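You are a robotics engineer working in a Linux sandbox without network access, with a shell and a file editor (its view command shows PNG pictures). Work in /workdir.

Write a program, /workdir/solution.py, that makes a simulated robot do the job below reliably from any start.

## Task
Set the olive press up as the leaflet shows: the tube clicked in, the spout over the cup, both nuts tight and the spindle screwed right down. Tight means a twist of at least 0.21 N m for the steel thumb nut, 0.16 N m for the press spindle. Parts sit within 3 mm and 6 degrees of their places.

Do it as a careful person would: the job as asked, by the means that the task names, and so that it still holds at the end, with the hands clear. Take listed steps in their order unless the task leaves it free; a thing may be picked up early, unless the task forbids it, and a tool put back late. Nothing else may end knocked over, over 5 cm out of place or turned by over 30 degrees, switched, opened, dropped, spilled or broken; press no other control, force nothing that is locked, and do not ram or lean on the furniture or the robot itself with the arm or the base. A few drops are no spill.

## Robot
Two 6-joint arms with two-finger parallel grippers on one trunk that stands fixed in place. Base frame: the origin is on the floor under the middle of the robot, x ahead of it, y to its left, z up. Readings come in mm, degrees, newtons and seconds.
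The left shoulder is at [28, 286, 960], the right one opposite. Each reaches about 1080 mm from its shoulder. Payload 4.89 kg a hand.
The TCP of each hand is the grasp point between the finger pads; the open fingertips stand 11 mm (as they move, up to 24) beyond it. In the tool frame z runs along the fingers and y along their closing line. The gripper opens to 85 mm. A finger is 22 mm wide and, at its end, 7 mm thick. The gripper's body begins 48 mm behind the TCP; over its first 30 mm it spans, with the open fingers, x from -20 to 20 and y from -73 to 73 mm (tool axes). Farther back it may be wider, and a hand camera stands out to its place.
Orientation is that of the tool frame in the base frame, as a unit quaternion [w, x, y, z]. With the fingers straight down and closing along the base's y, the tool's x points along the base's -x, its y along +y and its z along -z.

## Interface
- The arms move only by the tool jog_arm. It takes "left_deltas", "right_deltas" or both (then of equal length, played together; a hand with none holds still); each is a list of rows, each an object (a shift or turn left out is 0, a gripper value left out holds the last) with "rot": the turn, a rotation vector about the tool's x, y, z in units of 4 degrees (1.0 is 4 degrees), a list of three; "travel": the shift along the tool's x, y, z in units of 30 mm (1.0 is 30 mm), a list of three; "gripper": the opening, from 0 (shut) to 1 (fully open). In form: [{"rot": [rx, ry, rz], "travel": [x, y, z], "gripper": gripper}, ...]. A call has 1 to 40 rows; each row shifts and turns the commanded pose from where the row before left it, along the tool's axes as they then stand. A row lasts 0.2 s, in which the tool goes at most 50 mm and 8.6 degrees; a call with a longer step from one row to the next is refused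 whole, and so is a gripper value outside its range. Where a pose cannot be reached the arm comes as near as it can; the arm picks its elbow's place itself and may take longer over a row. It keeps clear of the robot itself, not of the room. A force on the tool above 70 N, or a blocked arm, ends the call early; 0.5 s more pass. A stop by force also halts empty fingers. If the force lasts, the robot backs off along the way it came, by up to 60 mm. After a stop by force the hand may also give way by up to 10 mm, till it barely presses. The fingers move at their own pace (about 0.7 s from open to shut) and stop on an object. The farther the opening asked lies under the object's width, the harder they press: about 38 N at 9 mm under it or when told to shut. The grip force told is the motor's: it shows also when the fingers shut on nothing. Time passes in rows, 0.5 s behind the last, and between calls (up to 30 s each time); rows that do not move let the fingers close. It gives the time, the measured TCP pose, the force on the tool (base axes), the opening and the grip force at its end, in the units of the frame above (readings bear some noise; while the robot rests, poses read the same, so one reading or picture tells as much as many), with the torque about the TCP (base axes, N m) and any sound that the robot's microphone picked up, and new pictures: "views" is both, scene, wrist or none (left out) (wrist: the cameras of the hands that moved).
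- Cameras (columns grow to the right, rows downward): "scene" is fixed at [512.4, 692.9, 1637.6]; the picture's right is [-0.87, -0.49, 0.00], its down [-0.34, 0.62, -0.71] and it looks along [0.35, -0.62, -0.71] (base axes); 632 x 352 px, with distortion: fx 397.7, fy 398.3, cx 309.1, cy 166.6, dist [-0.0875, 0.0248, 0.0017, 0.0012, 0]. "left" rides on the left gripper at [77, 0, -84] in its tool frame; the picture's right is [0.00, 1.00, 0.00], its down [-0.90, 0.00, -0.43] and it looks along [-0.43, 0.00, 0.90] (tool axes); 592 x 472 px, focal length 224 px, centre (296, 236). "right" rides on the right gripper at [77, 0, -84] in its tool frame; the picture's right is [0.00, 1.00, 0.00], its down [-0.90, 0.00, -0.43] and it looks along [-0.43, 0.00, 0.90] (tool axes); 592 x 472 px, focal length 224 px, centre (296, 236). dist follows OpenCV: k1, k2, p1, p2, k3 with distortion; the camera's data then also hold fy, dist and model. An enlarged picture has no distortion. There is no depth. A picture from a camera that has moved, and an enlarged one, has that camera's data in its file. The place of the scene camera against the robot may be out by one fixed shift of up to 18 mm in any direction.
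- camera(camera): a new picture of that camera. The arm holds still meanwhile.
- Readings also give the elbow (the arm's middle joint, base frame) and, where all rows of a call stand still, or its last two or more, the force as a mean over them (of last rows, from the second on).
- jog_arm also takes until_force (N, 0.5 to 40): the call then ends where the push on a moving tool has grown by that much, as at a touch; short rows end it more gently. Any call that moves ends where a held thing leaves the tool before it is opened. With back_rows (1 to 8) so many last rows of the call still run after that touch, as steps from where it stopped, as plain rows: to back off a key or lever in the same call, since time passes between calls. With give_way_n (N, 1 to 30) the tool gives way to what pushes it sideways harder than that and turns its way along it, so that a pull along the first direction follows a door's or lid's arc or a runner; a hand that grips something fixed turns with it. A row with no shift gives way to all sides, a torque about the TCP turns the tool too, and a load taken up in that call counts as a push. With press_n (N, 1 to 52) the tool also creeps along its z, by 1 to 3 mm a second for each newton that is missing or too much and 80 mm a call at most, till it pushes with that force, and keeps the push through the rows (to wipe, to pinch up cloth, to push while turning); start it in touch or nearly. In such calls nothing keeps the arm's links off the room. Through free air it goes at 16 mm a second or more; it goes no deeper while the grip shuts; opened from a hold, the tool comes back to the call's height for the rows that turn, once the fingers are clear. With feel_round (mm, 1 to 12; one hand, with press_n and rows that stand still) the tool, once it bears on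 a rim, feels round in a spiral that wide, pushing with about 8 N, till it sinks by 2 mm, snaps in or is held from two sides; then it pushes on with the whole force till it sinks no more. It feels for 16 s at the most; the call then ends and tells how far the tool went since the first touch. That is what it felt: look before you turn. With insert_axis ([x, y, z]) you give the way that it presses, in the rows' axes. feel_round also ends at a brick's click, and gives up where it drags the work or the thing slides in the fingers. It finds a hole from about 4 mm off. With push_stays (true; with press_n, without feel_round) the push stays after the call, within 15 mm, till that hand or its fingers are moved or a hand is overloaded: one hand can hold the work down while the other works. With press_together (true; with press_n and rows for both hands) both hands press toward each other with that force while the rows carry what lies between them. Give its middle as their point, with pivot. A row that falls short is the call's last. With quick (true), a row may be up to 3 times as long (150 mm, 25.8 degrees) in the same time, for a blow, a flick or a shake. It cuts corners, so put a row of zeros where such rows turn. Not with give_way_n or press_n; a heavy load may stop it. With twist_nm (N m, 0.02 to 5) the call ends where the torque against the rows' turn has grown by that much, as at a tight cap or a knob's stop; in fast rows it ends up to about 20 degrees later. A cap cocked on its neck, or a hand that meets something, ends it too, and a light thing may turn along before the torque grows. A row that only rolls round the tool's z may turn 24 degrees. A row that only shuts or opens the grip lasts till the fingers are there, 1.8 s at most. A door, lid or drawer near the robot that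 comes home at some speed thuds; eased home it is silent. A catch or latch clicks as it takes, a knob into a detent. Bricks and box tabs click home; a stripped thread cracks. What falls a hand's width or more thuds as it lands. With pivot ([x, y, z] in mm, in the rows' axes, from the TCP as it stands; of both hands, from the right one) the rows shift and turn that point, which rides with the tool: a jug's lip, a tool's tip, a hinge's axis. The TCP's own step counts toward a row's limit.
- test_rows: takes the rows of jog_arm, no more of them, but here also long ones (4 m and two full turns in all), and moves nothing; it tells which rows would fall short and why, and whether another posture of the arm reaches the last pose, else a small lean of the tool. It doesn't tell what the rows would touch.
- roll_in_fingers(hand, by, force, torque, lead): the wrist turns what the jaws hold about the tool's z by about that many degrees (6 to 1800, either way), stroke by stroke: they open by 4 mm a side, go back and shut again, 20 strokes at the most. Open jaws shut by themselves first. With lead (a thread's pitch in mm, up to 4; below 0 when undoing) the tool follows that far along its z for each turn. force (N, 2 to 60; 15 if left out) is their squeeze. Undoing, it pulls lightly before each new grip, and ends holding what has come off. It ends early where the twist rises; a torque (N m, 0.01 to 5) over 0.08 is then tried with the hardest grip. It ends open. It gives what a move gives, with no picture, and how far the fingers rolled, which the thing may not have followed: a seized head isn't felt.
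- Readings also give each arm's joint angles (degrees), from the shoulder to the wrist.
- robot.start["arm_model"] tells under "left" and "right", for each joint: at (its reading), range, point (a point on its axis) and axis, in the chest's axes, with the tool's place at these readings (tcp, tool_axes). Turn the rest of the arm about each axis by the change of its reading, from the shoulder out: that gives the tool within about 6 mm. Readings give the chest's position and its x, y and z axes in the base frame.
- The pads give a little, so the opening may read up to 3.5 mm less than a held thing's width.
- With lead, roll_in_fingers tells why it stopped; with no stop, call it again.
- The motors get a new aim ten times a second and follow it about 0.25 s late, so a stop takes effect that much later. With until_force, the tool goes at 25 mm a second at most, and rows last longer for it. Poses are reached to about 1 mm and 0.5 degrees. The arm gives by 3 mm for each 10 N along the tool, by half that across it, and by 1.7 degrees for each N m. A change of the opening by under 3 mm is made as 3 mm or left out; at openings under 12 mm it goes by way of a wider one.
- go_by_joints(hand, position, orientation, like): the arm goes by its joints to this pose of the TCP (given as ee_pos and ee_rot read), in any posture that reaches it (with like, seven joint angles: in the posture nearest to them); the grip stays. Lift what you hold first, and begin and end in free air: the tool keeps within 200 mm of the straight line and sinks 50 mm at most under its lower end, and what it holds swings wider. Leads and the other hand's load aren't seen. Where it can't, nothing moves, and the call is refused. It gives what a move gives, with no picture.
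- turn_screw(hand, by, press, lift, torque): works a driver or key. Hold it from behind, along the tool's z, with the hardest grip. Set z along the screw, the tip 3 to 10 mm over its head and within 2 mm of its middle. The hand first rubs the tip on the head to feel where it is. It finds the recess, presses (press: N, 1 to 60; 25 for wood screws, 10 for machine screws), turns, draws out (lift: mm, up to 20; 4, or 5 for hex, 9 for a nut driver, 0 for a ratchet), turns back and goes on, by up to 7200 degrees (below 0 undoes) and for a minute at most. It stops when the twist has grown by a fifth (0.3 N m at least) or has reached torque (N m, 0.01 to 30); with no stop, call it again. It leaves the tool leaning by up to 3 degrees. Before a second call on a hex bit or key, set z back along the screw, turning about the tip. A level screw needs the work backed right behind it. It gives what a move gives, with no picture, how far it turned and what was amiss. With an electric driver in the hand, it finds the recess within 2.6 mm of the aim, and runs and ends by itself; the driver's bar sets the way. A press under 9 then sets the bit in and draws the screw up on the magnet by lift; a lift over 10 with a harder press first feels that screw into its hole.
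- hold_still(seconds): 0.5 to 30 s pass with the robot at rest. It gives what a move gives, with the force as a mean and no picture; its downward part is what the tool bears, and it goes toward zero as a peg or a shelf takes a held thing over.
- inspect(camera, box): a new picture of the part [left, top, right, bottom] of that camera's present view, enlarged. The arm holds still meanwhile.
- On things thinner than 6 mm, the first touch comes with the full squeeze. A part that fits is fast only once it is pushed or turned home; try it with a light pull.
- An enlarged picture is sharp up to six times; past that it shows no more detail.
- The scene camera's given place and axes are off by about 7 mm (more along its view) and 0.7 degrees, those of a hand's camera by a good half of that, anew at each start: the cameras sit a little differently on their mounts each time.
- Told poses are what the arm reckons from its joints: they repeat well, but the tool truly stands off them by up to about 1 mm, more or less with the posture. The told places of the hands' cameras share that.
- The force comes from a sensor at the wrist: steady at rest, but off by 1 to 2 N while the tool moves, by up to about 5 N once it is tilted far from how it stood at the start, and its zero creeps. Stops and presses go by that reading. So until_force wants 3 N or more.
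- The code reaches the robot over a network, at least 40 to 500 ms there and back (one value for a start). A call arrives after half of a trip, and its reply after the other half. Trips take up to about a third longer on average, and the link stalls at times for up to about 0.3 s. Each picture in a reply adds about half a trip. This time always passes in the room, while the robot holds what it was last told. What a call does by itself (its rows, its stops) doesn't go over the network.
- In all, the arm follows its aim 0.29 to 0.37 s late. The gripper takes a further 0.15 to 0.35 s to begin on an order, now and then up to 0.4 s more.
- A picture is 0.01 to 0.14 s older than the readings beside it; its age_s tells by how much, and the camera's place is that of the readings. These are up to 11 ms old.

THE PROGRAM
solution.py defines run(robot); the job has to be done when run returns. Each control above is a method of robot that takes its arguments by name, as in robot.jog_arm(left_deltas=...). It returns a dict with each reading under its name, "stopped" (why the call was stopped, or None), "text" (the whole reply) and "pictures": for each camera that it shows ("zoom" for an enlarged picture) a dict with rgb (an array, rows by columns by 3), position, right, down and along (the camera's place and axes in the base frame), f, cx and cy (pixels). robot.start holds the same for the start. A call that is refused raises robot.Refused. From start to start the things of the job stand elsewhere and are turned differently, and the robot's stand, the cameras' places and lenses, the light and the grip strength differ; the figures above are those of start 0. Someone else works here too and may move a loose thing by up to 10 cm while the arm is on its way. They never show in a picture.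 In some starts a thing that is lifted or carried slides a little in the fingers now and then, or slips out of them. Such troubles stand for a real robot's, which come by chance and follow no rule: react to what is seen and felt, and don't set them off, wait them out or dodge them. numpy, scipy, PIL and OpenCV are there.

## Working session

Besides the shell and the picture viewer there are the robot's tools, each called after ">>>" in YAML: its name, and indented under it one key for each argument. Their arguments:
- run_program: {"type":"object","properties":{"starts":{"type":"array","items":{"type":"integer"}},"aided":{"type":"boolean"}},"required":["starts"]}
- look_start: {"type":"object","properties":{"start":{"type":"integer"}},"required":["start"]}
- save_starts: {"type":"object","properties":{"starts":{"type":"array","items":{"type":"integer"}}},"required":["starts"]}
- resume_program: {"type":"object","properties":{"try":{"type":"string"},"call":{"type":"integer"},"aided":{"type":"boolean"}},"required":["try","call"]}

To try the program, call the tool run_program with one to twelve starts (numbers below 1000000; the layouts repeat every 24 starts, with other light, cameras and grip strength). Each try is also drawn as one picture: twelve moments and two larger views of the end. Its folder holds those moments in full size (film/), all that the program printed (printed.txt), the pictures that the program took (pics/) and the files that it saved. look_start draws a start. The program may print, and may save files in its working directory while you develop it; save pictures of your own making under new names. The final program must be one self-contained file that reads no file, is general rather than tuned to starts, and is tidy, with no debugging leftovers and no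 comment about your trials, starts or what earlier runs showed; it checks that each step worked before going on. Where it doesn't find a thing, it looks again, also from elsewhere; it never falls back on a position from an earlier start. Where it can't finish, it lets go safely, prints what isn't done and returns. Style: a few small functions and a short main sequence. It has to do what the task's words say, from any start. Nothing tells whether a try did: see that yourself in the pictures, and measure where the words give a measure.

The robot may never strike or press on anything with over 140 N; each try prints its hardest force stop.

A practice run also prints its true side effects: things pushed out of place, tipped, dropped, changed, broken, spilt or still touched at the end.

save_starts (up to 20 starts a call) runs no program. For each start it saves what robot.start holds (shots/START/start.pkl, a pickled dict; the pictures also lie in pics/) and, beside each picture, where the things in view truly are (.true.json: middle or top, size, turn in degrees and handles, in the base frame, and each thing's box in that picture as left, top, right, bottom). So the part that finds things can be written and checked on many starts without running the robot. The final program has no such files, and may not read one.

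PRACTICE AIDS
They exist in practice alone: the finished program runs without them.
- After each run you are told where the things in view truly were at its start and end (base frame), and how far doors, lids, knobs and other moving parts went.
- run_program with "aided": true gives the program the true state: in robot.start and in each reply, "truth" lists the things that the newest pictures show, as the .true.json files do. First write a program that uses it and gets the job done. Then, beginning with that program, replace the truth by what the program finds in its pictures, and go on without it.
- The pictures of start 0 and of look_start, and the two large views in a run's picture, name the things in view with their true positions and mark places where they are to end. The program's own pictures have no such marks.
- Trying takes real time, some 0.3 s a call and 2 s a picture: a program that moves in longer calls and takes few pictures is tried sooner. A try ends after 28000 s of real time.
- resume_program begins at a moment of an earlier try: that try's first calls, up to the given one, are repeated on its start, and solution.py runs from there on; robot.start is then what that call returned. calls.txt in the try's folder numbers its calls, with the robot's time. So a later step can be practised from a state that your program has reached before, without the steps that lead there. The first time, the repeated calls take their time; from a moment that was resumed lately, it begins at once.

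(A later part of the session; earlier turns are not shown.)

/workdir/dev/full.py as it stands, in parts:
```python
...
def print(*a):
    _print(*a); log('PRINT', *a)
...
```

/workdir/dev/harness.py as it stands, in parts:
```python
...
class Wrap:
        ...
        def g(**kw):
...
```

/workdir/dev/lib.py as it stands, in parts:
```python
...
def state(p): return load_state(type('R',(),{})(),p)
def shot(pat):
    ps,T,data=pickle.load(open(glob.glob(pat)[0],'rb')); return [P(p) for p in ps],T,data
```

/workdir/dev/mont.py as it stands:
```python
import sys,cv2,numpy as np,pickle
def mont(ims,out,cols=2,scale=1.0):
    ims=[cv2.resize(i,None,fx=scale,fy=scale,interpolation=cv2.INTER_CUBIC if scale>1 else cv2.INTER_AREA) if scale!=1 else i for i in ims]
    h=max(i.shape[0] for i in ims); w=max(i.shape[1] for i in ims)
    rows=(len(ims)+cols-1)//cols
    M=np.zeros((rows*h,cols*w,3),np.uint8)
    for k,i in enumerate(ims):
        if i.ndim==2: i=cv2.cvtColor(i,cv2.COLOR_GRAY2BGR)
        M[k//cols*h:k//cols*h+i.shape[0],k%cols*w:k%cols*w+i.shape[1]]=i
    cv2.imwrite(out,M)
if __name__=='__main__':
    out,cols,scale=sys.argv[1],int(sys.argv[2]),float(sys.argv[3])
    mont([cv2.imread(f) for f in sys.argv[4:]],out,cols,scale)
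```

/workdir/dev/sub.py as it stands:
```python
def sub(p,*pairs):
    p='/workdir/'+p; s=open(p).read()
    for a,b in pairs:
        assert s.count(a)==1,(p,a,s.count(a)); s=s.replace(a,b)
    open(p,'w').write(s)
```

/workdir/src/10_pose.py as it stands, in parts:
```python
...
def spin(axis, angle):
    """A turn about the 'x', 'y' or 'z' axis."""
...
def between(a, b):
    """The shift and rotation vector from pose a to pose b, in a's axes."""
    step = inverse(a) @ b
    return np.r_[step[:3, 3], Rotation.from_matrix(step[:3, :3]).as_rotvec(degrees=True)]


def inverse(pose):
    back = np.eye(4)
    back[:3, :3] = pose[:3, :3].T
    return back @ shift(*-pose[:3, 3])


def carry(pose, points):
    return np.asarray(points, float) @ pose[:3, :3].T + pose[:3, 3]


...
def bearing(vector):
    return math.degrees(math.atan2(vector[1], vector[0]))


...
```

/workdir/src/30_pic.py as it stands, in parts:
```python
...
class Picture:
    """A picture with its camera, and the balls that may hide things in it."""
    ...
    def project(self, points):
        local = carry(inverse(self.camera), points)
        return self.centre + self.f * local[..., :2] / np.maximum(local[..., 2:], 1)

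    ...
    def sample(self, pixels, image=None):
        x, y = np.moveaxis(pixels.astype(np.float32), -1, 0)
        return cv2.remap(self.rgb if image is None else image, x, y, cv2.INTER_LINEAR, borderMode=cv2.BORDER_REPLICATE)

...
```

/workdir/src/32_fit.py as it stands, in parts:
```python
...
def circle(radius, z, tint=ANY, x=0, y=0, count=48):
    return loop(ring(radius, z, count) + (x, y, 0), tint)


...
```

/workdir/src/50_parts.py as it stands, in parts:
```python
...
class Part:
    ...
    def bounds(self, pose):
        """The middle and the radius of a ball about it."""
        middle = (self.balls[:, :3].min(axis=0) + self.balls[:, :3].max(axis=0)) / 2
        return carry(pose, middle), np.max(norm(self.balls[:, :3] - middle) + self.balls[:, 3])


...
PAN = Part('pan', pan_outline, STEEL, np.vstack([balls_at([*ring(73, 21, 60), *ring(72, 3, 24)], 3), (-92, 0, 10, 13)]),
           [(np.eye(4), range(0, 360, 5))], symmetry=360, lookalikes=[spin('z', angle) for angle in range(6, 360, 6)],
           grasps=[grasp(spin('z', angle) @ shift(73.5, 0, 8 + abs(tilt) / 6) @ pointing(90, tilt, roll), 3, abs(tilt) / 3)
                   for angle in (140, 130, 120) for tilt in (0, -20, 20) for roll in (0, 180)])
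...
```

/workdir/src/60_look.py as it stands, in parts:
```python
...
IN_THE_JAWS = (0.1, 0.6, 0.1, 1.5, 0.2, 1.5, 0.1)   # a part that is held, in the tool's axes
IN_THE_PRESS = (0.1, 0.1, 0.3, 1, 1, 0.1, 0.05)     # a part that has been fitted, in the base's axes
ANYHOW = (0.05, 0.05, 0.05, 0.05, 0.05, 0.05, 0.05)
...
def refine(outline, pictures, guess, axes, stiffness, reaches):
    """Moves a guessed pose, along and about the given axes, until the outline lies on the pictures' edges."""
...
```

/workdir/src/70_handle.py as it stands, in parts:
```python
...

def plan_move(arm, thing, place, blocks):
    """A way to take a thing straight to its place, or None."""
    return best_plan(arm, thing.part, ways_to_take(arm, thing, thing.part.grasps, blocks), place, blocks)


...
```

```bash
cd /workdir && for d in runs/03[67]_start*; do echo -n "${d:9} "; sed -n '/STATE 1cup/,/STATE 2pan/p' $d/log.txt | grep -E "plan pan|hold pan|lower" | cut -d']' -f2- | sed 's/plan pan//; s/plan_move//' | tr -s ' ' | tr '\n' '|' | cut -c1-230; echo; done
```

```text
start72  left 84.89 [ 0. 48. 78. 126. 90. 43.] [ 20. 61. 41. 102. 90. 70.]| hold pan [-0.03 0.46 0.23 -0.79 -0.48 1.59] 0.78| lower [-0.05 -0.33 0.16] [-0.6 -0.5 7.3] [-0.17 -0.47]|

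start73  left 84.04 [ 3. 37. 99. 137. 90. 62.] [ 20. 61. 41. 102. 90. 70.]| hold pan [-0.86 -0.2 0.46 -0.93 -0.22 1.84] 0.90| lower [-0.48 -0.68 -0.36] [0. 1.9 5.8] [ 0.15 -0.25]|

start74  left 85.93 [ -6. 35. 104. 139. 90. 54.] [ 14. 53. 57. 110. 90. 64.]| hold pan [ 0.22 1.1 0.28 -0.68 -0.4 1.87] 0.82| lower [-0.3 0.15 -0.19] [-0.6 0.1 6.7] [-0.08 -0.23]|

start75  left 83.89 [ 3. 39. 95. 135. 90. 66.] [ 20. 61. 41. 102. 90. 70.]| hold pan [-0.16 0.95 0.86 -0.81 -0.5 1.71] 0.84| lower [ 0.3 -0.31 -0.47] [ 0.3 -0.6 6.5] [-0.12 -0.32]|

start76  left 84.39 [ 9. 40. 94. 134. 90. -21.] [ 16. 58. 46. 105. 90. -134.]| hold pan [-0.15 -0.27 0.47 1.11 0.05 3.57] 0.90| lower [ 0.45 0.06 -0.17] [-2. 0.7 7.5] [0.3 0.4]|

start77  left 84.04 [ 6. 48. 78. 126. 90. 30.] [ 16. 59. 46. 104. 90. -134.]| hold pan [ 1.03 -1.28 0.86 0.74 0.14 2.95] 0.87| lower [ 0.05 -0.23 -0.68] [0.3 0.9 6.7] [-0.15 -0.22]|

start78  left 85.82 [ -1. 37. 99. 136. 90. 53.] [ 17. 56. 50. 106. 90. 67.]| hold pan [-1.83 -0.14 2.43 -0.34 -0.63 2.54] 0.76| lower [ 0.39 -0.46 -2.04] [-0.3 0.7 7.7] [0.42 0.32]|

start79  left 80.95 [ 10. 47. 88. 150. 103. 39.] [ 27. 61. 45. 118. 107. 55.]| hold pan [ 0.29 0.75 0.92 -1.22 -0.1 3.67] 0.80| lower [-0.47 -0.36 -1.2 ] [-2.8 -0.9 6.8] [-0.2 -0.28]|

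start80  left 73.83 [ 14. 59. 52. 92. 94. -12.] [ 22. 64. 40. 117. 106. -129.]| hold pan [-0.54 -1.75 0.45 0.8 0.09 3.72] 0.83| lower [-0.1 0.06 -0.69] [-3.1 -0.7 7.2] [0.05 0. ]|

start81  left 81.24 [ 8. 37. 100. 137. 90. -40.] [ 19. 63. 37. 100. 90. -131.]| hold pan [ 1.07 -1.07 0.36 0.56 0.55 2.96] 0.86| lower [ 0.05 -0.46 -0.38] [ 0.4 -0.9 6.1] [-0.18 -0.27]|

start82  left 80.33 [ 13. 40. 101. 154. 106. 51.] [ 27. 61. 45. 118. 107. 55.]| hold pan [-0.04 1.16 1.1 -1.89 -0.14 3.67] 0.84| lower [-0.81 -0.83 -1.18] [-0.5 0.8 11.2] [-0.2 -0.23]|

start83  left 86.35 [ -3. 42. 91. 132. 90. 40.] [ 17. 56. 50. 107. 90. 67.]| hold pan [-0.18 0.91 1.01 -0.53 -0.11 1.72] 0.93| lower [-0.52 -0.25 -0.92] [ 2.1 -0.2 4.9] [ 0. -0.05]|

start84  left 84.76 [ 0. 38. 98. 136. 90. 79.] [ 17. 56. 50. 106. 90. 67.]| hold pan [-0.77 1.56 1.42 -0.95 -0.49 0.98] 0.88| lower [-0.3 -0.15 -1.45] [-1.1 0.1 5.5] [-0.28 -0.03]|

start85  left 84.40 [ 5. 40. 95. 134. 90. 57.] [ 20. 61. 42. 102. 90. 70.]| left 84.45 [ 5. 39. 95. 134. 90. 56.] [ 20. 61. 42. 102. 90. 70.]| hold pan [-0.21 1.52 0.7 -0.76 -0.17 0.66] 0.90| lower [-0.17 -0.24 -0.29] [ 1.8 -0.3 5.9] [-0.

start86  left 85.56 [ -4. 37. 99. 136. 90. 63.] [ 14. 53. 57. 110. 90. 64.]| hold pan [ 0.19 1.93 0.29 -1.03 -0.18 1.81] 0.89| lower [-0.04 -0.36 -0.21] [0. 0. 6.2] [-0.35 -0.33]|

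start87  left 83.81 [ 6. 44. 85. 130. 90. -103.] [ 17. 56. 50. 106. 90. 67.]| hold pan [ 1.33 0.86 0.08 -0.9 -0.21 0.92] 0.89| lower [ 0.2 0.18 -0.38] [0.9 0.2 6.8] [-0.02 -0.05]|

start88  left 86.13 [ 0. 39. 96. 135. 90. 45.] [ 17. 56. 50. 107. 90. 67.]| hold pan [-2.58 2.29 0.84 -0.92 -1.19 5.15] 0.85| lower [-1.18 -0.44 0.27] [-0.3 -0.2 6.3] [-0.52 -0.13]|

start89  left 87.03 [ -5. 51. 72. 123. 90. -23.] [ 17. 56. 50. 107. 90. 67.]| hold pan [-0.19 0.7 1.05 -0.98 -0.45 0.87] 0.84| lower [ 1.23 0.12 -1.16] [ 1.1 -1.3 6.9] [ 0.57 -0.13]|

start90  left 85.59 [ 2. 36. 102. 138. 90. 59.] [ 17. 57. 50. 106. 90. 67.]| hold pan [-4.54 -0.02 3.32 -1.55 -1.89 4.85] 0.84| lower [-0.4 -0.58 -1.67] [-2.9 1.5 10.1] [-0.1 -0.42]| left 64.20 [ 17. 57. 50. 106. 90. 67.] [ 17. 57. 50. 10

start91  left 80.56 [ 9. 41. 100. 155. 105. 46.] [ 27. 61. 45. 118. 107. 55.]| hold pan [-0.22 1.78 1.29 -0.44 -0.18 3.72] 0.92| lower [-0.38 -0.27 -1.21] [1.3 0.6 5. ] [0.02 0.22]|

start92  left 83.54 [ 3. 45. 84. 129. 90. -15.] [ 20. 61. 42. 102. 90. 70.]| hold pan [-2.64 0.24 1.69 -1.15 -1.2 5.07] 0.88| lower [-0.03 0.19 -0.25] [-0.8 0.3 7.2] [-0.25 0.18]|

start93  left 84.40 [ 5. 40. 95. 134. 90. 50.] [ 20. 61. 41. 102. 90. 70.]| hold pan [-0.28 0.43 1.01 -0.42 -0.44 1.72] 0.79| lower [-0.25 -0.23 -0.62] [-0.7 -1.1 6.6] [-0.03 -0.25]|

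start94  left 85.84 [ -1. 47. 79. 127. 90. -22.] [ 20. 61. 42. 102. 90. 70.]| hold pan [ 8.65 1.25 0.13 -1.29 0.09 -7.78] 0.70| lower [ 0.22 0.59 -0.31] [-0.4 -0.2 6.5] [-0.1 0. ]| right 64.89 [ 16. 53. 57. 110. 90. -87.] [ 20. 61. 42. 10

start95  left 86.02 [ -5. 46. 83. 128. 90. 51.] [ 14. 53. 57. 110. 90. 64.]| hold pan [-0.61 0.58 0.9 -0.6 -0.38 2.63] 0.79| lower [-0.09 -0.15 -0.9 ] [ 0.4 -0.8 5.9] [-0.12 0.03]|
```

```bash
cd /workdir && python3 - <<'E'
import cv2,numpy as np
r=lambda p:cv2.imread('runs/'+p)
a=np.hstack([r('039_start100/f0087_look_pan.jpg'),r('039_start100/f0099_hold_pan.jpg')])
b=np.hstack([r('039_start104/f0085_look_pan.jpg'),r('039_start104/f0097_hold_pan.jpg')])
cv2.imwrite('/tmp/m.png',cv2.resize(np.vstack([a,b]),None,fx=0.85,fy=0.85,interpolation=cv2.INTER_AREA))
E
```

```text
(no output)
```

View /tmp/m.png

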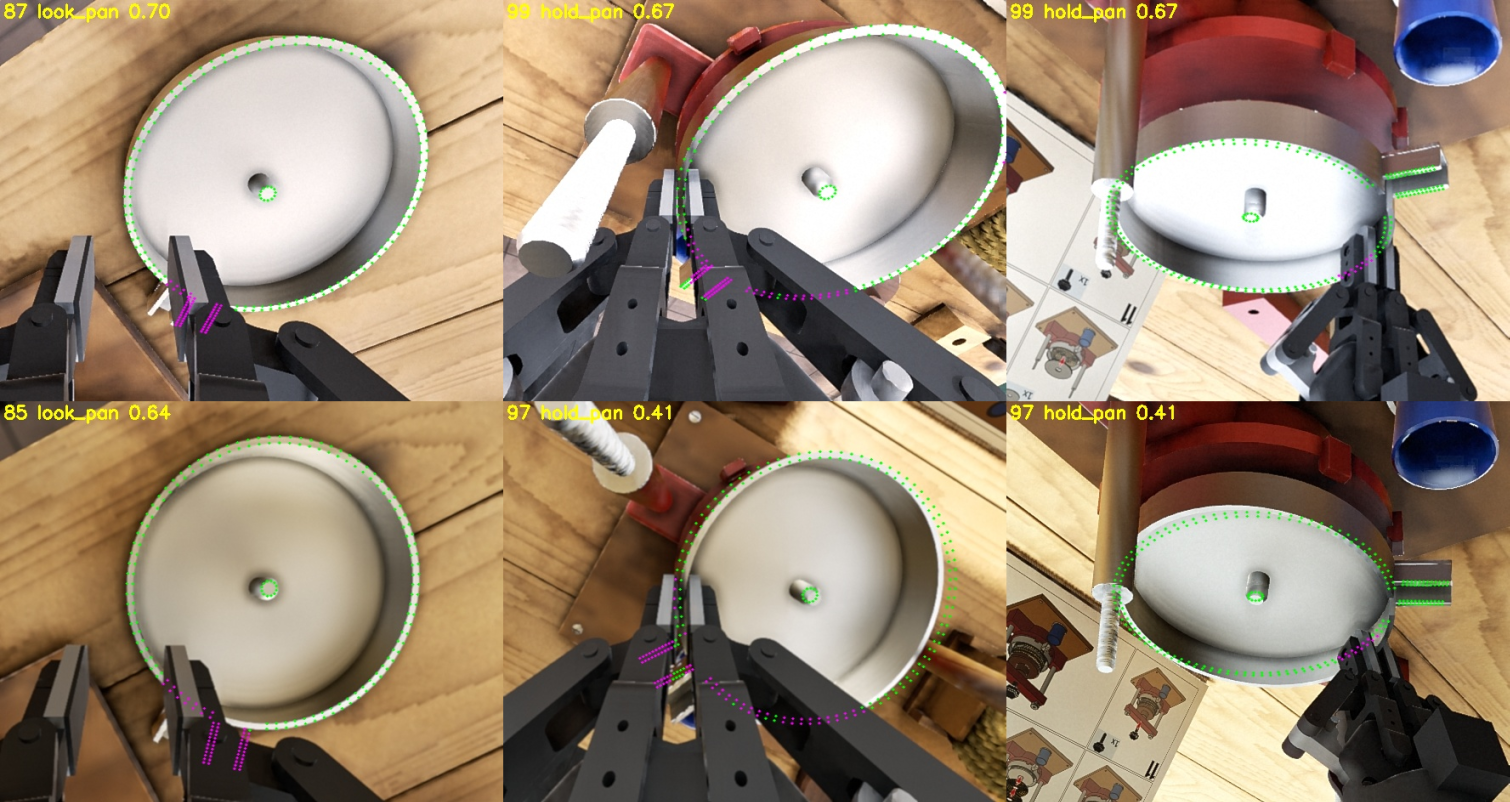

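```bash
cd /workdir && cat > dev/pan3.py <<'E'
import sys,time; sys.path.insert(0,'/workdir/dev')
from lib import *
for f in ('runs/039_start104/f0097_hold_pan.pkl','runs/039_start100/f0099_hold_pan.pkl','runs/039_start100/f0154_hold_pan.pkl'):
    ps,T,(guesses,pads,press,tr)=shot(f); g=guesses[0]; print(f,[ (t['centre'],t['yaw'],t['tilt']) for t in tr if 'pan' in t['name']], PAN.bounds(g)[0])
    for name,st in (('jaws',IN_THE_JAWS),('any',ANYHOW),('mid',(0.1, 0.3, 0.1, 0.4, 0.2, 0.4, 0.1))):
      for a in (0,-12,-18):
        for reaches in ((6, 4, 3, 2, 1, 1),(16, 5, 3, 2, 1, 1),(16,11,8,5,3,2,1,1)):
            pose,share=refine(PAN.close_outline,ps,g@spin('z',a),pads,st,reaches)
            if a!=-12: print(name,a,len(reaches),reaches[0],'%.2f'%share,between(pads,pose@inverse(g)@pads).round(1),between(g,pose).round(1))
E
python3 dev/pan3.py; grep -A6 "seen pan" runs/039_start104/log.txt | cut -c1-200; sed -n 85,99p runs/039_start104/calls.txt
```

```text
runs/039_start104/f0097_hold_pan.pkl [([901.0, -44.0, 845.0], -113.0, 8)] [909.92 -49.79 853.92]
jaws 0 6 6 0.32 [ 6.2  1.6  3.2 -2.2 -0.3  6.5] [-1.  -2.2 -1.  -0.1  0.3 -6.8]
jaws 0 6 16 0.38 [14.6  1.6 17.8 -5.9  1.7 18.5] [ -4.4  -0.6 -12.9   1.5  -1.1 -19.4]
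jaws 0 8 16 0.38 [16.1  2.1 19.3 -6.3  2.  19.7] [ -4.   -0.4 -14.    1.6  -1.3 -20.7]
jaws -18 6 6 0.38 [21.7  5.7  9.3 -7.5  1.3 22.2] [ -4.2  -3.4  -2.2   1.1  -0.8 -23.5]
jaws -18 6 16 0.43 [ 28.5   7.8  22.5 -10.1   2.   30.3] [ -4.3  -0.5 -13.1   1.7  -1.2 -31.9]
jaws -18 8 16 0.41 [ 28.4   7.8  22.6 -10.1   1.9  30.3] [ -4.3  -0.5 -13.2   1.7  -1.1 -31.9]
any 0 6 6 0.32 [ 6.4  3.3  1.9 -1.5  0.1  7.4] [-1.1 -3.7 -1.1  1.   0.5 -7.5]
any 0 6 16 0.83 [ 9.   0.8  2.7  3.5  1.9 14.2] [ -6.1   0.8  -9.8   8.1   2.4 -12.1]
any 0 8 16 0.83 [ 9.3  0.8  2.9  3.4  1.9 14.5] [ -6.1   0.8  -9.8   8.    2.4 -12.4]
any -18 6 6 0.42 [21.9  5.4  8.  -6.   2.  22.4] [ -4.1  -2.6  -3.    2.8  -0.7 -23.1]
any -18 6 16 0.86 [21.3  4.3  7.   0.1  1.2 24.2] [ -6.1   0.8  -9.8   7.8   3.1 -22.7]
any -18 8 16 0.86 [21.3  4.3  7.   0.1  1.2 24.2] [ -6.1   0.8  -9.8   7.8   3.1 -22.7]
mid 0 6 6 0.30 [ 6.2  2.5  2.2 -1.7  0.   6.9] [-1.1 -3.1 -1.   0.7  0.4 -7.1]
mid 0 6 16 0.82 [ 9.1  0.8  2.8  3.5  2.  14.3] [ -6.1   0.8  -9.8   8.    2.4 -12.2]
mid 0 8 16 0.83 [ 9.3  0.8  2.9  3.4  2.  14.4] [ -6.    0.8  -9.8   8.    2.4 -12.4]
mid -18 6 6 0.41 [21.9  5.5  8.2 -6.   1.9 22.4] [ -4.   -2.6  -3.1   2.7  -0.6 -23.1]
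mid -18 6 16 0.86 [21.3  4.2  7.1  0.1  1.2 24.2] [ -6.1   0.8  -9.8   7.8   3.1 -22.7]
mid -18 8 16 0.86 [21.3  4.2  7.1  0.1  1.2 24.2] [ -6.1   0.8  -9.8   7.8   3.1 -22.7]
runs/039_start100/f0099_hold_pan.pkl [([856.0, 6.0, 852.0], -100.0, 1)] [860.32   2.8  854.02]
jaws 0 6 6 0.58 [ 2.9 -1.3  2.1  0.5 -0.   0.3] [ 1.4  2.5 -2.8  0.4  0.3 -0.3]
jaws 0 6 16 0.60 [ 4.1 -1.4  2.1  0.5  0.1  1.3] [ 1.4  2.5 -2.7  0.5  0.2 -1.3]
jaws 0 8 16 0.59 [ 3.9 -1.3  2.2  0.5  0.   1.1] [ 1.5  2.5 -2.8  0.4  0.2 -1.1]
jaws -18 6 6 0.59 [27.3  2.4  1.3  0.8 -0.4 19.6] [  1.3   2.7  -2.2   0.6   0.8 -19.6]
jaws -18 6 16 0.66 [16.5 -0.3  1.6  0.7 -0.1 10.9] [  1.4   2.6  -2.5   0.6   0.5 -10.9]
jaws -18 8 16 0.66 [17.1 -0.1  2.1  0.5 -0.  11.4] [  1.4   2.5  -2.7   0.4   0.3 -11.4]
any 0 6 6 0.63 [ 1.6 -1.7  0.2  1.3 -0.2 -0.7] [ 1.2  3.1 -1.9  1.1  0.8  0.7]
any 0 6 16 0.62 [ 1.6 -1.8  0.1  1.3 -0.2 -0.7] [ 1.1  3.1 -1.8  1.1  0.8  0.7]
any 0 8 16 0.62 [ 1.6 -1.8  0.1  1.3 -0.2 -0.7] [ 1.1  3.1 -1.8  1.1  0.8  0.7]
any -18 6 6 0.60 [27.5  2.1  0.1  1.3 -0.5 19.6] [  1.1   3.2  -1.7   0.9   1.1 -19.6]
any -18 6 16 0.64 [15.5 -1.2  1.2  0.7  0.1 10.7] [  0.3   3.1  -2.1   0.7   0.2 -10.7]
any -18 8 16 0.65 [15.6 -1.2  1.2  0.7  0.1 10.7] [  0.4   3.1  -2.1   0.7   0.2 -10.7]
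mid 0 6 6 0.62 [ 1.7 -1.7  0.3  1.3 -0.2 -0.7] [ 1.2  3.  -2.   1.   0.8  0.7]
mid 0 6 16 0.61 [ 2.3 -1.5  1.   1.  -0.2 -0.2] [ 1.3  2.8 -2.3  0.8  0.7  0.2]
mid 0 8 16 0.62 [ 1.8 -1.7  0.3  1.3 -0.2 -0.6] [ 1.2  3.  -1.9  1.   0.8  0.6]
mid -18 6 6 0.62 [27.3  2.1  0.3  1.2 -0.4 19.5] [  1.2   3.1  -1.8   0.9   1.  -19.5]
mid -18 6 16 0.66 [15.5 -1.2  1.3  0.7  0.1 10.8] [  0.3   3.   -2.1   0.6   0.2 -10.8]
mid -18 8 16 0.67 [16.4 -0.4  1.4  0.8 -0.  10.8] [  1.3   2.8  -2.4   0.7   0.4 -10.8]
runs/039_start100/f0154_hold_pan.pkl [([853.0, 3.0, 853.0], -91.0, 1)] [860.73   3.16 854.01]
jaws 0 6 6 0.69 [ 1.6 -1.6  0.1  1.1  0.5  2. ] [-1.7  1.3 -1.4  1.2  0.1 -2. ]
jaws 0 6 16 0.69 [ 1.6 -1.6  0.1  1.1  0.5  2. ] [-1.7  1.3 -1.4  1.2  0.1 -2. ]
jaws 0 8 16 0.69 [ 1.6 -1.6  0.1  1.1  0.5  2. ] [-1.7  1.3 -1.5  1.2  0.1 -2. ]
jaws -18 6 6 0.66 [14.9 -0.1  0.5  0.8  0.8 12.5] [ -1.8   1.4  -1.7   1.1  -0.3 -12.5]
jaws -18 6 16 0.66 [14.9 -0.1  0.5  0.8  0.8 12.5] [ -1.8   1.4  -1.7   1.1  -0.3 -12.5]
jaws -18 8 16 0.66 [14.9 -0.1  0.5  0.8  0.8 12.5] [ -1.8   1.4  -1.7   1.1  -0.3 -12.5]
any 0 6 6 0.70 [ 1.3 -1.7 -0.3  1.2  0.5  1.7] [-1.7  1.5 -1.3  1.3  0.2 -1.7]
any 0 6 16 0.70 [ 1.3 -1.7 -0.3  1.2  0.5  1.7] [-1.7  1.5 -1.3  1.3  0.2 -1.7]
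any 0 8 16 0.70 [ 1.3 -1.7 -0.3  1.2  0.5  1.7] [-1.7  1.5 -1.3  1.3  0.2 -1.7]
any -18 6 6 0.61 [14.1 -0.2 -0.6  1.4  0.3 11.8] [ -1.8   1.5  -1.2   1.3   0.4 -11.8]
any -18 6 16 0.61 [14.1 -0.2 -0.6  1.4  0.3 11.8] [ -1.8   1.5  -1.2   1.3   0.4 -11.8]
any -18 8 16 0.61 [14.1 -0.2 -0.6  1.4  0.3 11.8] [ -1.8   1.5  -1.2   1.3   0.4 -11.8]
mid 0 6 6 0.70 [ 1.3 -1.7 -0.3  1.2  0.5  1.7] [-1.7  1.4 -1.3  1.3  0.2 -1.8]
mid 0 6 16 0.70 [ 1.3 -1.7 -0.2  1.2  0.5  1.8] [-1.7  1.4 -1.3  1.3  0.2 -1.8]
mid 0 8 16 0.70 [ 1.3 -1.7 -0.2  1.2  0.5  1.8] [-1.7  1.4 -1.3  1.3  0.2 -1.8]
mid -18 6 6 0.61 [14.6 -0.  -0.3  1.3  0.4 12.2] [ -1.7   1.4  -1.3   1.3   0.2 -12.2]
mid -18 6 16 0.62 [14.6 -0.  -0.3  1.3  0.4 12.2] [ -1.7   1.4  -1.3   1.3   0.2 -12.2]
mid -18 8 16 0.62 [14.6 -0.  -0.3  1.3  0.4 12.2] [ -1.7   1.4  -1.3   1.3   0.2 -12.2]
[85 191s] seen pan [ 0.5  -0.33  0.   -0.   -0.   17.81] 0.64
[92 205s] grip pan 4.40 [-0.8  0.2 -0.1]
[97 216s] hold pan [ 28.42   7.78  22.61 -10.06   1.88  30.25] 0.41
[99 216s] hold pan [17.05  5.17 27.15 -7.34 -1.81 19.76] 0.45
[106 264s]    down 9 [-0.39  0.42  8.42] [ 0.7 -0.4 -0.1]
[107 265s]    down 6 [0.11 0.12 6.12] [ 0.1 -0.5  0.4]
[108 267s]    down 3 [-0.29 -0.08  3.32] [0.3 0.2 0.1]
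85 191.5 s inspect
86 193.6 s jog_arm
87 195.3 s jog_arm
88 196.9 s jog_arm
89 198.6 s jog_arm
90 200.2 s jog_arm
91 203.1 s jog_arm
92 204.7 s jog_arm
93 206.4 s jog_arm
94 214.9 s jog_arm
95 216.3 s jog_arm
96 216.6 s inspect
97 216.9 s inspect
98 221.0 s inspect
99 221.3 s inspect
```

```bash
cd /workdir && ls runs/039_start104/pics | head -24 | tr '\n' ' '; cat > dev/lug.py <<'E'
import sys; sys.path.insert(0,'/workdir/dev')
from lib import *
L,R,_=state('runs/039_start104/state_1cup.pkl')
ims=[]
for f in sorted(glob.glob('runs/039_start104/pics/*zoom*.json'))[1:9]:
    d=json.load(open(f)); d['rgb']=cv2.imread(f[:-5]+'.png')[...,::-1]
    if not ims: print({k:v for k,v in d.items() if k!='rgb'})
    A=R if len(ims)<4 else L
    p=Picture(d,A.correction,[])
    g=np.mgrid[-90:90:0.4,-90:90:0.4]; X=carry(A.press,np.dstack([-g[0],-g[1],np.full(g[0].shape,814.)]))
    im=np.ascontiguousarray(p.sample(p.project(X))[...,::-1].astype(np.uint8))
    for r in (75,80): cv2.circle(im,(225*8,225*8),int(r/0.4*8),(0,255,0),1,cv2.LINE_AA,3)
    ims.append(im)
mont([ims[i] for i in (0,2,4,6)],'/tmp/m.png',2,1.3)
E
python3 dev/lug.py
```

```text
000_left.json 000_left.png 000_right.json 000_right.png 000_scene.json 000_scene.png 005_zoom.json 005_zoom.png 009_zoom.json 009_zoom.png 013_zoom.json 013_zoom.png 017_zoom.json 017_zoom.png 021_zoom.json 021_zoom.png 025_zoom.json 025_zoom.png 029_zoom.json 029_zoom.png 033_zoom.json 033_zoom.png 037_zoom.json 037_zoom.png {'position': [740.2, -166.9, 1079.4], 'right': [-0.8405, -0.213, -0.4982], 'down': [-0.4444, 0.7971, 0.4089], 'along': [0.31, 0.5651, -0.7645], 'f': 429.4, 'cx': 297.9, 'cy': 356.9, 'age_s': 0.086}
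```

View /tmp/m.png

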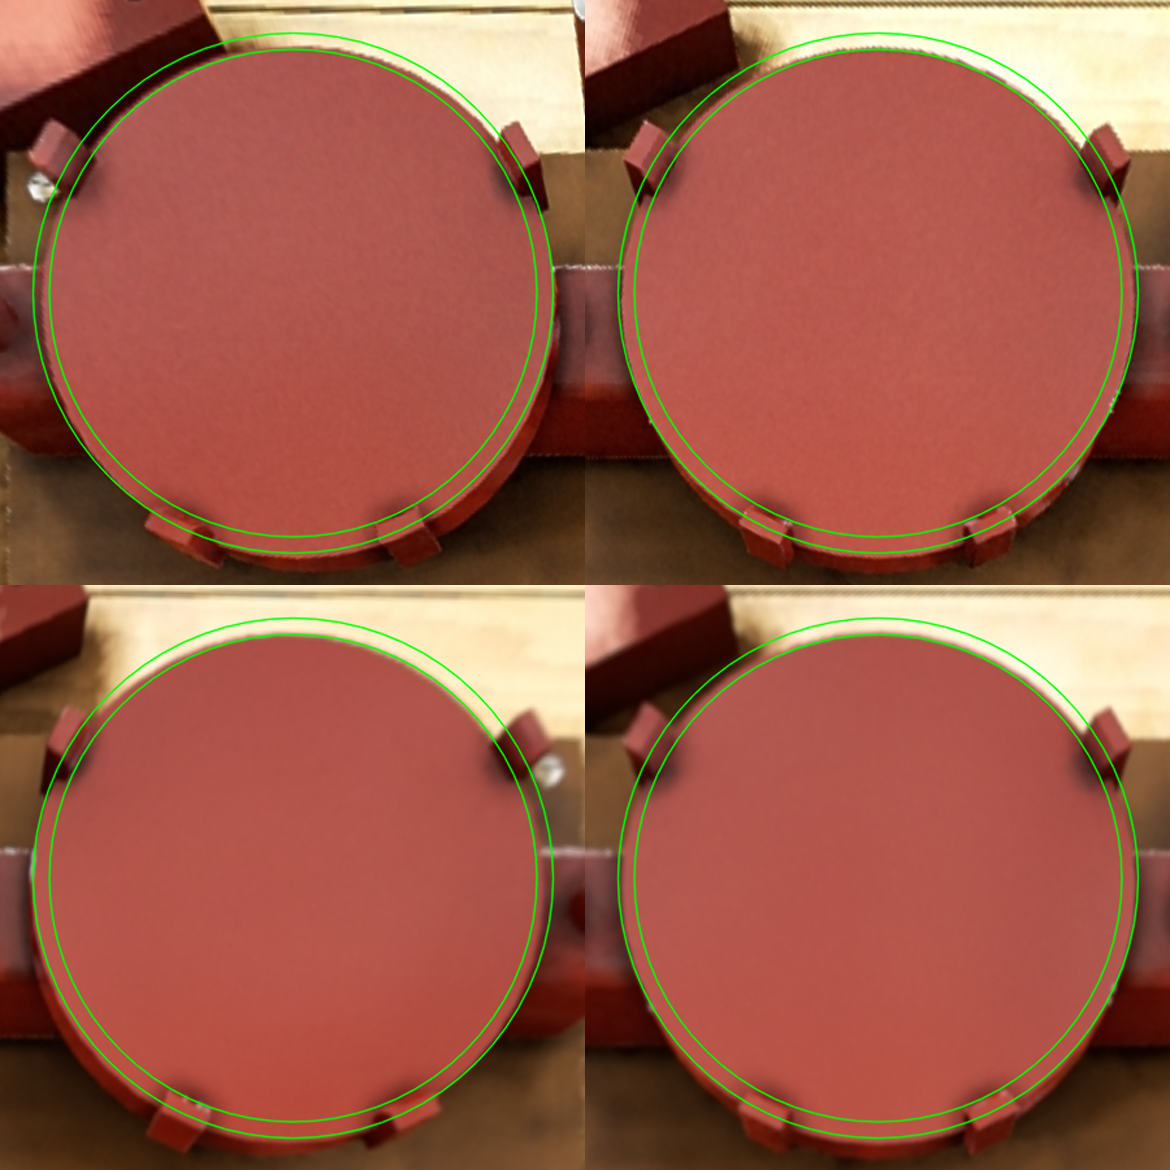

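```bash
cd /workdir && grep -h "heard" runs/03[4-9]_start*/log.txt | sed 's/.*heard/heard/' | sort | uniq -c; grep -h -B8 "True 1\.[23]" runs/037_start84/log.txt runs/037_start91/log.txt | cut -c1-110; python3 - <<'E'
import os; os.chdir('/workdir')
import sys; sys.path.insert(0,'dev')
from sub import sub
sub('src/50_parts.py',
 ("symmetry=360, lookalikes=[spin('z', angle) for angle in range(6, 360, 6)],","symmetry=360, slack=2, lookalikes=[spin('z', angle) for angle in range(6, 360, 6)],"))
sub('src/60_look.py',
 ("IN_THE_PRESS = (","IN_LOOSE_JAWS = (0.1, 0.3, 0.1, 0.4, 0.2, 0.4, 0.1)  # and that has slid or sagged\nIN_THE_PRESS = ("))
E
grep -n "IN_THE_JAWS\|IN_LOOSE" -r src dev/harness.py
```

```text
     38 heard: snap
[1029 2240s]    at [869.3   7.3 968.7] [-1.7, 0.5, 2.0] 47.60
[1031 2246s] stroke 108.96 True -0.20 0.07 [-0.5 -0.6  1.1] [(871, 1, 932, 100, 0)]
[1033 2248s]     step 0.25
[1034 2249s]     step 0.29
[1035 2250s]     step 0.20
[1036 2251s]     step 0.29
[1037 2252s]     step 0.29
[1038 2253s]     step 1.21
[1040 2256s] stroke 9.46 True 1.23 0.02 [-0.3 -0.1  1.1] [(871, 1, 932, 88, 0)]
--
[889 1972s]     step 0.20
[890 1972s]     step 0.26
[891 1974s]     step 0.29
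[892 1974s]     step 0.29
[893 1976s]     step 0.31
[894 1976s]     step 0.30
[895 1977s]     step 0.31
[896 1978s]     step 1.34
[898 1982s] stroke 15.37 True 1.33 0.03 [0.7 0.6 0.3] [(870, -100, 932, -90, 0)]
src/60_look.py:5:IN_THE_JAWS = (0.1, 0.6, 0.1, 1.5, 0.2, 1.5, 0.1)   # a part that is held, in the tool's axes
src/60_look.py:6:IN_LOOSE_JAWS = (0.1, 0.3, 0.1, 0.4, 0.2, 0.4, 0.1)  # and that has slid or sagged
src/70_handle.py:125:        seen = look_with_both(arm, part, part.close_outline, [guess, *guesses], pads, IN_THE_JAWS)
dev/harness.py:49:    _shot(f"{'hold' if stiffness is IN_THE_JAWS else 'seat'}_{part.name} {t.mark:.2f}", _PICS[-2:], [(outline, t.pose)], (guesses, axes, arm.press, _ST['truth'])); return t
```

```bash
cd /workdir && cat > dev/pan4.py <<'E'
import sys,time; sys.path.insert(0,'/workdir/dev')
from lib import *
fs=sorted(glob.glob('/workdir/runs/03[4679]_start*/f*_hold_pan.pkl'))[int(sys.argv[1])::2]
for f in fs:
    ps,T,(guesses,pads,press,tr)=shot(f); g=guesses[0]; radius=PAN.bounds(g)[1]
    t=[t for t in tr or [] if 'pan' in t['name']]
    if not t: continue
    want=t[0]['yaw']+90; out={}
    for a in (0,-4.5,4.5,-9,9,-6,6,-12,12,-18,18,-24,24):
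        fits=[refine(PAN.close_outline,ps,g@spin('z',a),pads,IN_THE_JAWS,r) for r in ((6, 4, 3, 2, 1, 1), (radius / 8 + 4, 5, 3, 2, 1, 1))]
        pose,share=max(fits,key=lambda x:x[1]); out[a]=(share,(bearing(pose[:,0])-want+180)%360-180)
    print(f[14:30],*('| %.2f %5.1f'%max(out[a] for a in S) for S in ((0,),(0,-4.5,4.5,-9,9),(0,-6,6,-12,12),(0,-6,6,-12,12,-18,18,-24,24))),flush=True)
E
(python3 dev/pan4.py 0 > /tmp/p0.txt &  python3 dev/pan4.py 1 > /tmp/p1.txt; wait); paste /tmp/p0.txt /tmp/p1.txt | cut -c1-170
```

```text
034_start48/f010 | 0.78  -0.4 | 0.79  -0.4 | 0.78  -0.4 | 0.78  -0.4	034_start55/f009 | 0.90  -0.3 | 0.90  -0.3 | 0.90  -0.3 | 0.90  -0.3
034_start57/f009 | 0.85   0.3 | 0.85   0.4 | 0.85   0.3 | 0.85   0.3	034_start58/f009 | 0.91  -0.1 | 0.91  -0.1 | 0.91  -0.1 | 0.91  -0.1
034_start59/f009 | 0.88  -0.1 | 0.88  -0.1 | 0.88  -0.1 | 0.88  -0.1	034_start60/f008 | 0.90  -0.3 | 0.90  -0.2 | 0.90  -0.2 | 0.90  -0.2
034_start62/f009 | 0.91  -1.0 | 0.91  -1.0 | 0.91  -1.0 | 0.91  -1.0	034_start63/f009 | 0.88   0.4 | 0.88   0.4 | 0.88   0.4 | 0.88   0.4
034_start65/f009 | 0.89  -0.1 | 0.89  -0.1 | 0.89  -0.1 | 0.89  -0.1	034_start67/f009 | 0.90   0.1 | 0.90   0.1 | 0.90   0.1 | 0.90   0.1
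034_start68/f009 | 0.83   0.1 | 0.83   0.1 | 0.83   0.1 | 0.83   0.1	034_start71/f009 | 0.82  -0.4 | 0.82  -0.4 | 0.82  -0.4 | 0.82  -0.4
036_start72/f010 | 0.75   0.2 | 0.76   0.2 | 0.76   0.2 | 0.76   0.2	036_start73/f009 | 0.90   0.3 | 0.90   0.3 | 0.90   0.3 | 0.90   0.3
036_start74/f008 | 0.81  -0.0 | 0.82  -0.1 | 0.81  -0.0 | 0.81  -0.0	036_start75/f009 | 0.84  -0.7 | 0.84  -0.7 | 0.84  -0.7 | 0.84  -0.7
036_start76/f009 | 0.90   0.6 | 0.90   0.6 | 0.90   0.6 | 0.90   0.6	036_start77/f011 | 0.87   0.3 | 0.87   0.3 | 0.87   0.3 | 0.87   0.3
036_start78/f009 | 0.76  -0.5 | 0.76  -0.5 | 0.76  -0.5 | 0.76  -0.5	036_start79/f010 | 0.80  -0.0 | 0.80  -0.0 | 0.80  -0.0 | 0.80  -0.0
036_start80/f009 | 0.83  -0.6 | 0.83  -0.6 | 0.83  -0.6 | 0.83  -0.6	036_start81/f009 | 0.86  -0.1 | 0.86  -0.1 | 0.86  -0.1 | 0.86  -0.1
036_start82/f009 | 0.84   0.1 | 0.84   0.1 | 0.84   0.1 | 0.84   0.1	036_start83/f009 | 0.93  -0.9 | 0.93  -0.9 | 0.93  -0.9 | 0.93  -0.9
037_start84/f009 | 0.88  -0.5 | 0.88  -0.5 | 0.88  -0.5 | 0.88  -0.5	037_start85/f012 | 0.90  -0.2 | 0.90  -0.5 | 0.90  -0.5 | 0.90  -0.5
037_start86/f009 | 0.89   0.2 | 0.89   0.2 | 0.89   0.2 | 0.89   0.2	037_start87/f009 | 0.89  -0.2 | 0.89  -0.2 | 0.89  -0.2 | 0.89  -0.2
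037_start88/f009 | 0.85  -0.1 | 0.85  -0.1 | 0.85  -0.1 | 0.85  -0.1	037_start89/f009 | 0.84  -0.8 | 0.84  -0.8 | 0.84  -0.8 | 0.84  -0.8
037_start90/f009 | 0.84  -0.3 | 0.84  -0.3 | 0.84  -0.3 | 0.84  -0.3	037_start90/f015 | 0.90  -0.2 | 0.90  -0.2 | 0.90  -0.2 | 0.90  -0.2
037_start91/f009 | 0.91  -0.1 | 0.91  -0.1 | 0.91  -0.1 | 0.91  -0.1	037_start92/f008 | 0.88  -0.2 | 0.88  -0.2 | 0.88  -0.2 | 0.88  -0.2
037_start93/f009 | 0.79   0.3 | 0.79   0.3 | 0.79   0.3 | 0.79   0.3	037_start94/f009 | 0.69 -57.3 | 0.70 -53.2 | 0.70 -53.2 | 0.70 -53.2
037_start94/f014 | 0.84  -0.1 | 0.84  -0.1 | 0.84  -0.1 | 0.84  -0.1	037_start95/f010 | 0.79  -0.6 | 0.79  -0.6 | 0.79  -0.6 | 0.79  -0.6
039_start100/f00 | 0.59   8.9 | 0.66   0.4 | 0.66  -0.9 | 0.66  -0.9	039_start100/f01 | 0.69  -0.7 | 0.70  -1.1 | 0.71  -1.2 | 0.71  -1.2
039_start104/f00 | 0.38   2.1 | 0.38   2.1 | 0.38   2.1 | 0.41  -9.0	039_start104/f00 | 0.38   1.9 | 0.39   2.1 | 0.40   2.1 | 0.40  -8.9
```

```bash
cd /workdir && for p in cup pan tube mat disc block beam nut spindle; do echo -n "$p: "; grep -h "hold $p" runs/03[679]_start*/log.txt | awk '{print $NF}' | sort -n | head -12 | awk '{printf "%.2f ", $1}'; echo; done; grep "hold " runs/03[679]_start*/log.txt | awk '$NF<0.56' | cut -c6-140
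```

```text
cup: 0.74 0.75 0.76 0.76 0.77 0.77 0.79 0.80 0.81 0.81 0.82 0.82 
pan: 0.41 0.45 0.67 0.70 0.71 0.76 0.78 0.79 0.79 0.80 0.82 0.83 
tube: 0.77 0.81 0.81 0.87 0.87 0.87 0.88 0.89 0.89 0.89 0.89 0.90 
mat: 0.63 0.65 0.65 0.65 0.68 0.69 0.70 0.70 0.70 0.72 0.72 0.72 
disc: 0.93 0.95 0.96 0.96 0.96 0.96 0.96 0.97 0.97 0.97 0.97 0.97 
block: 0.74 0.77 0.80 0.82 0.82 0.84 0.84 0.86 0.87 0.87 0.88 0.88 
beam: 0.36 0.69 0.70 0.70 0.72 0.72 0.73 0.73 0.73 0.73 0.74 0.74 
nut: 0.86 0.87 0.88 0.89 0.90 0.90 0.90 0.91 0.92 0.92 0.92 0.92 
spindle: 0.64 0.65 0.66 0.67 0.68 0.70 0.70 0.71 0.72 0.72 0.72 0.72 
036_start73/log.txt:[477 861s] hold beam [-4.42 -0.17  5.08  1.16 -2.31  2.06] 0.36
039_start104/log.txt:[97 216s] hold pan [ 28.42   7.78  22.61 -10.06   1.88  30.25] 0.41
039_start104/log.txt:[99 216s] hold pan [17.05  5.17 27.15 -7.34 -1.81 19.76] 0.45
```

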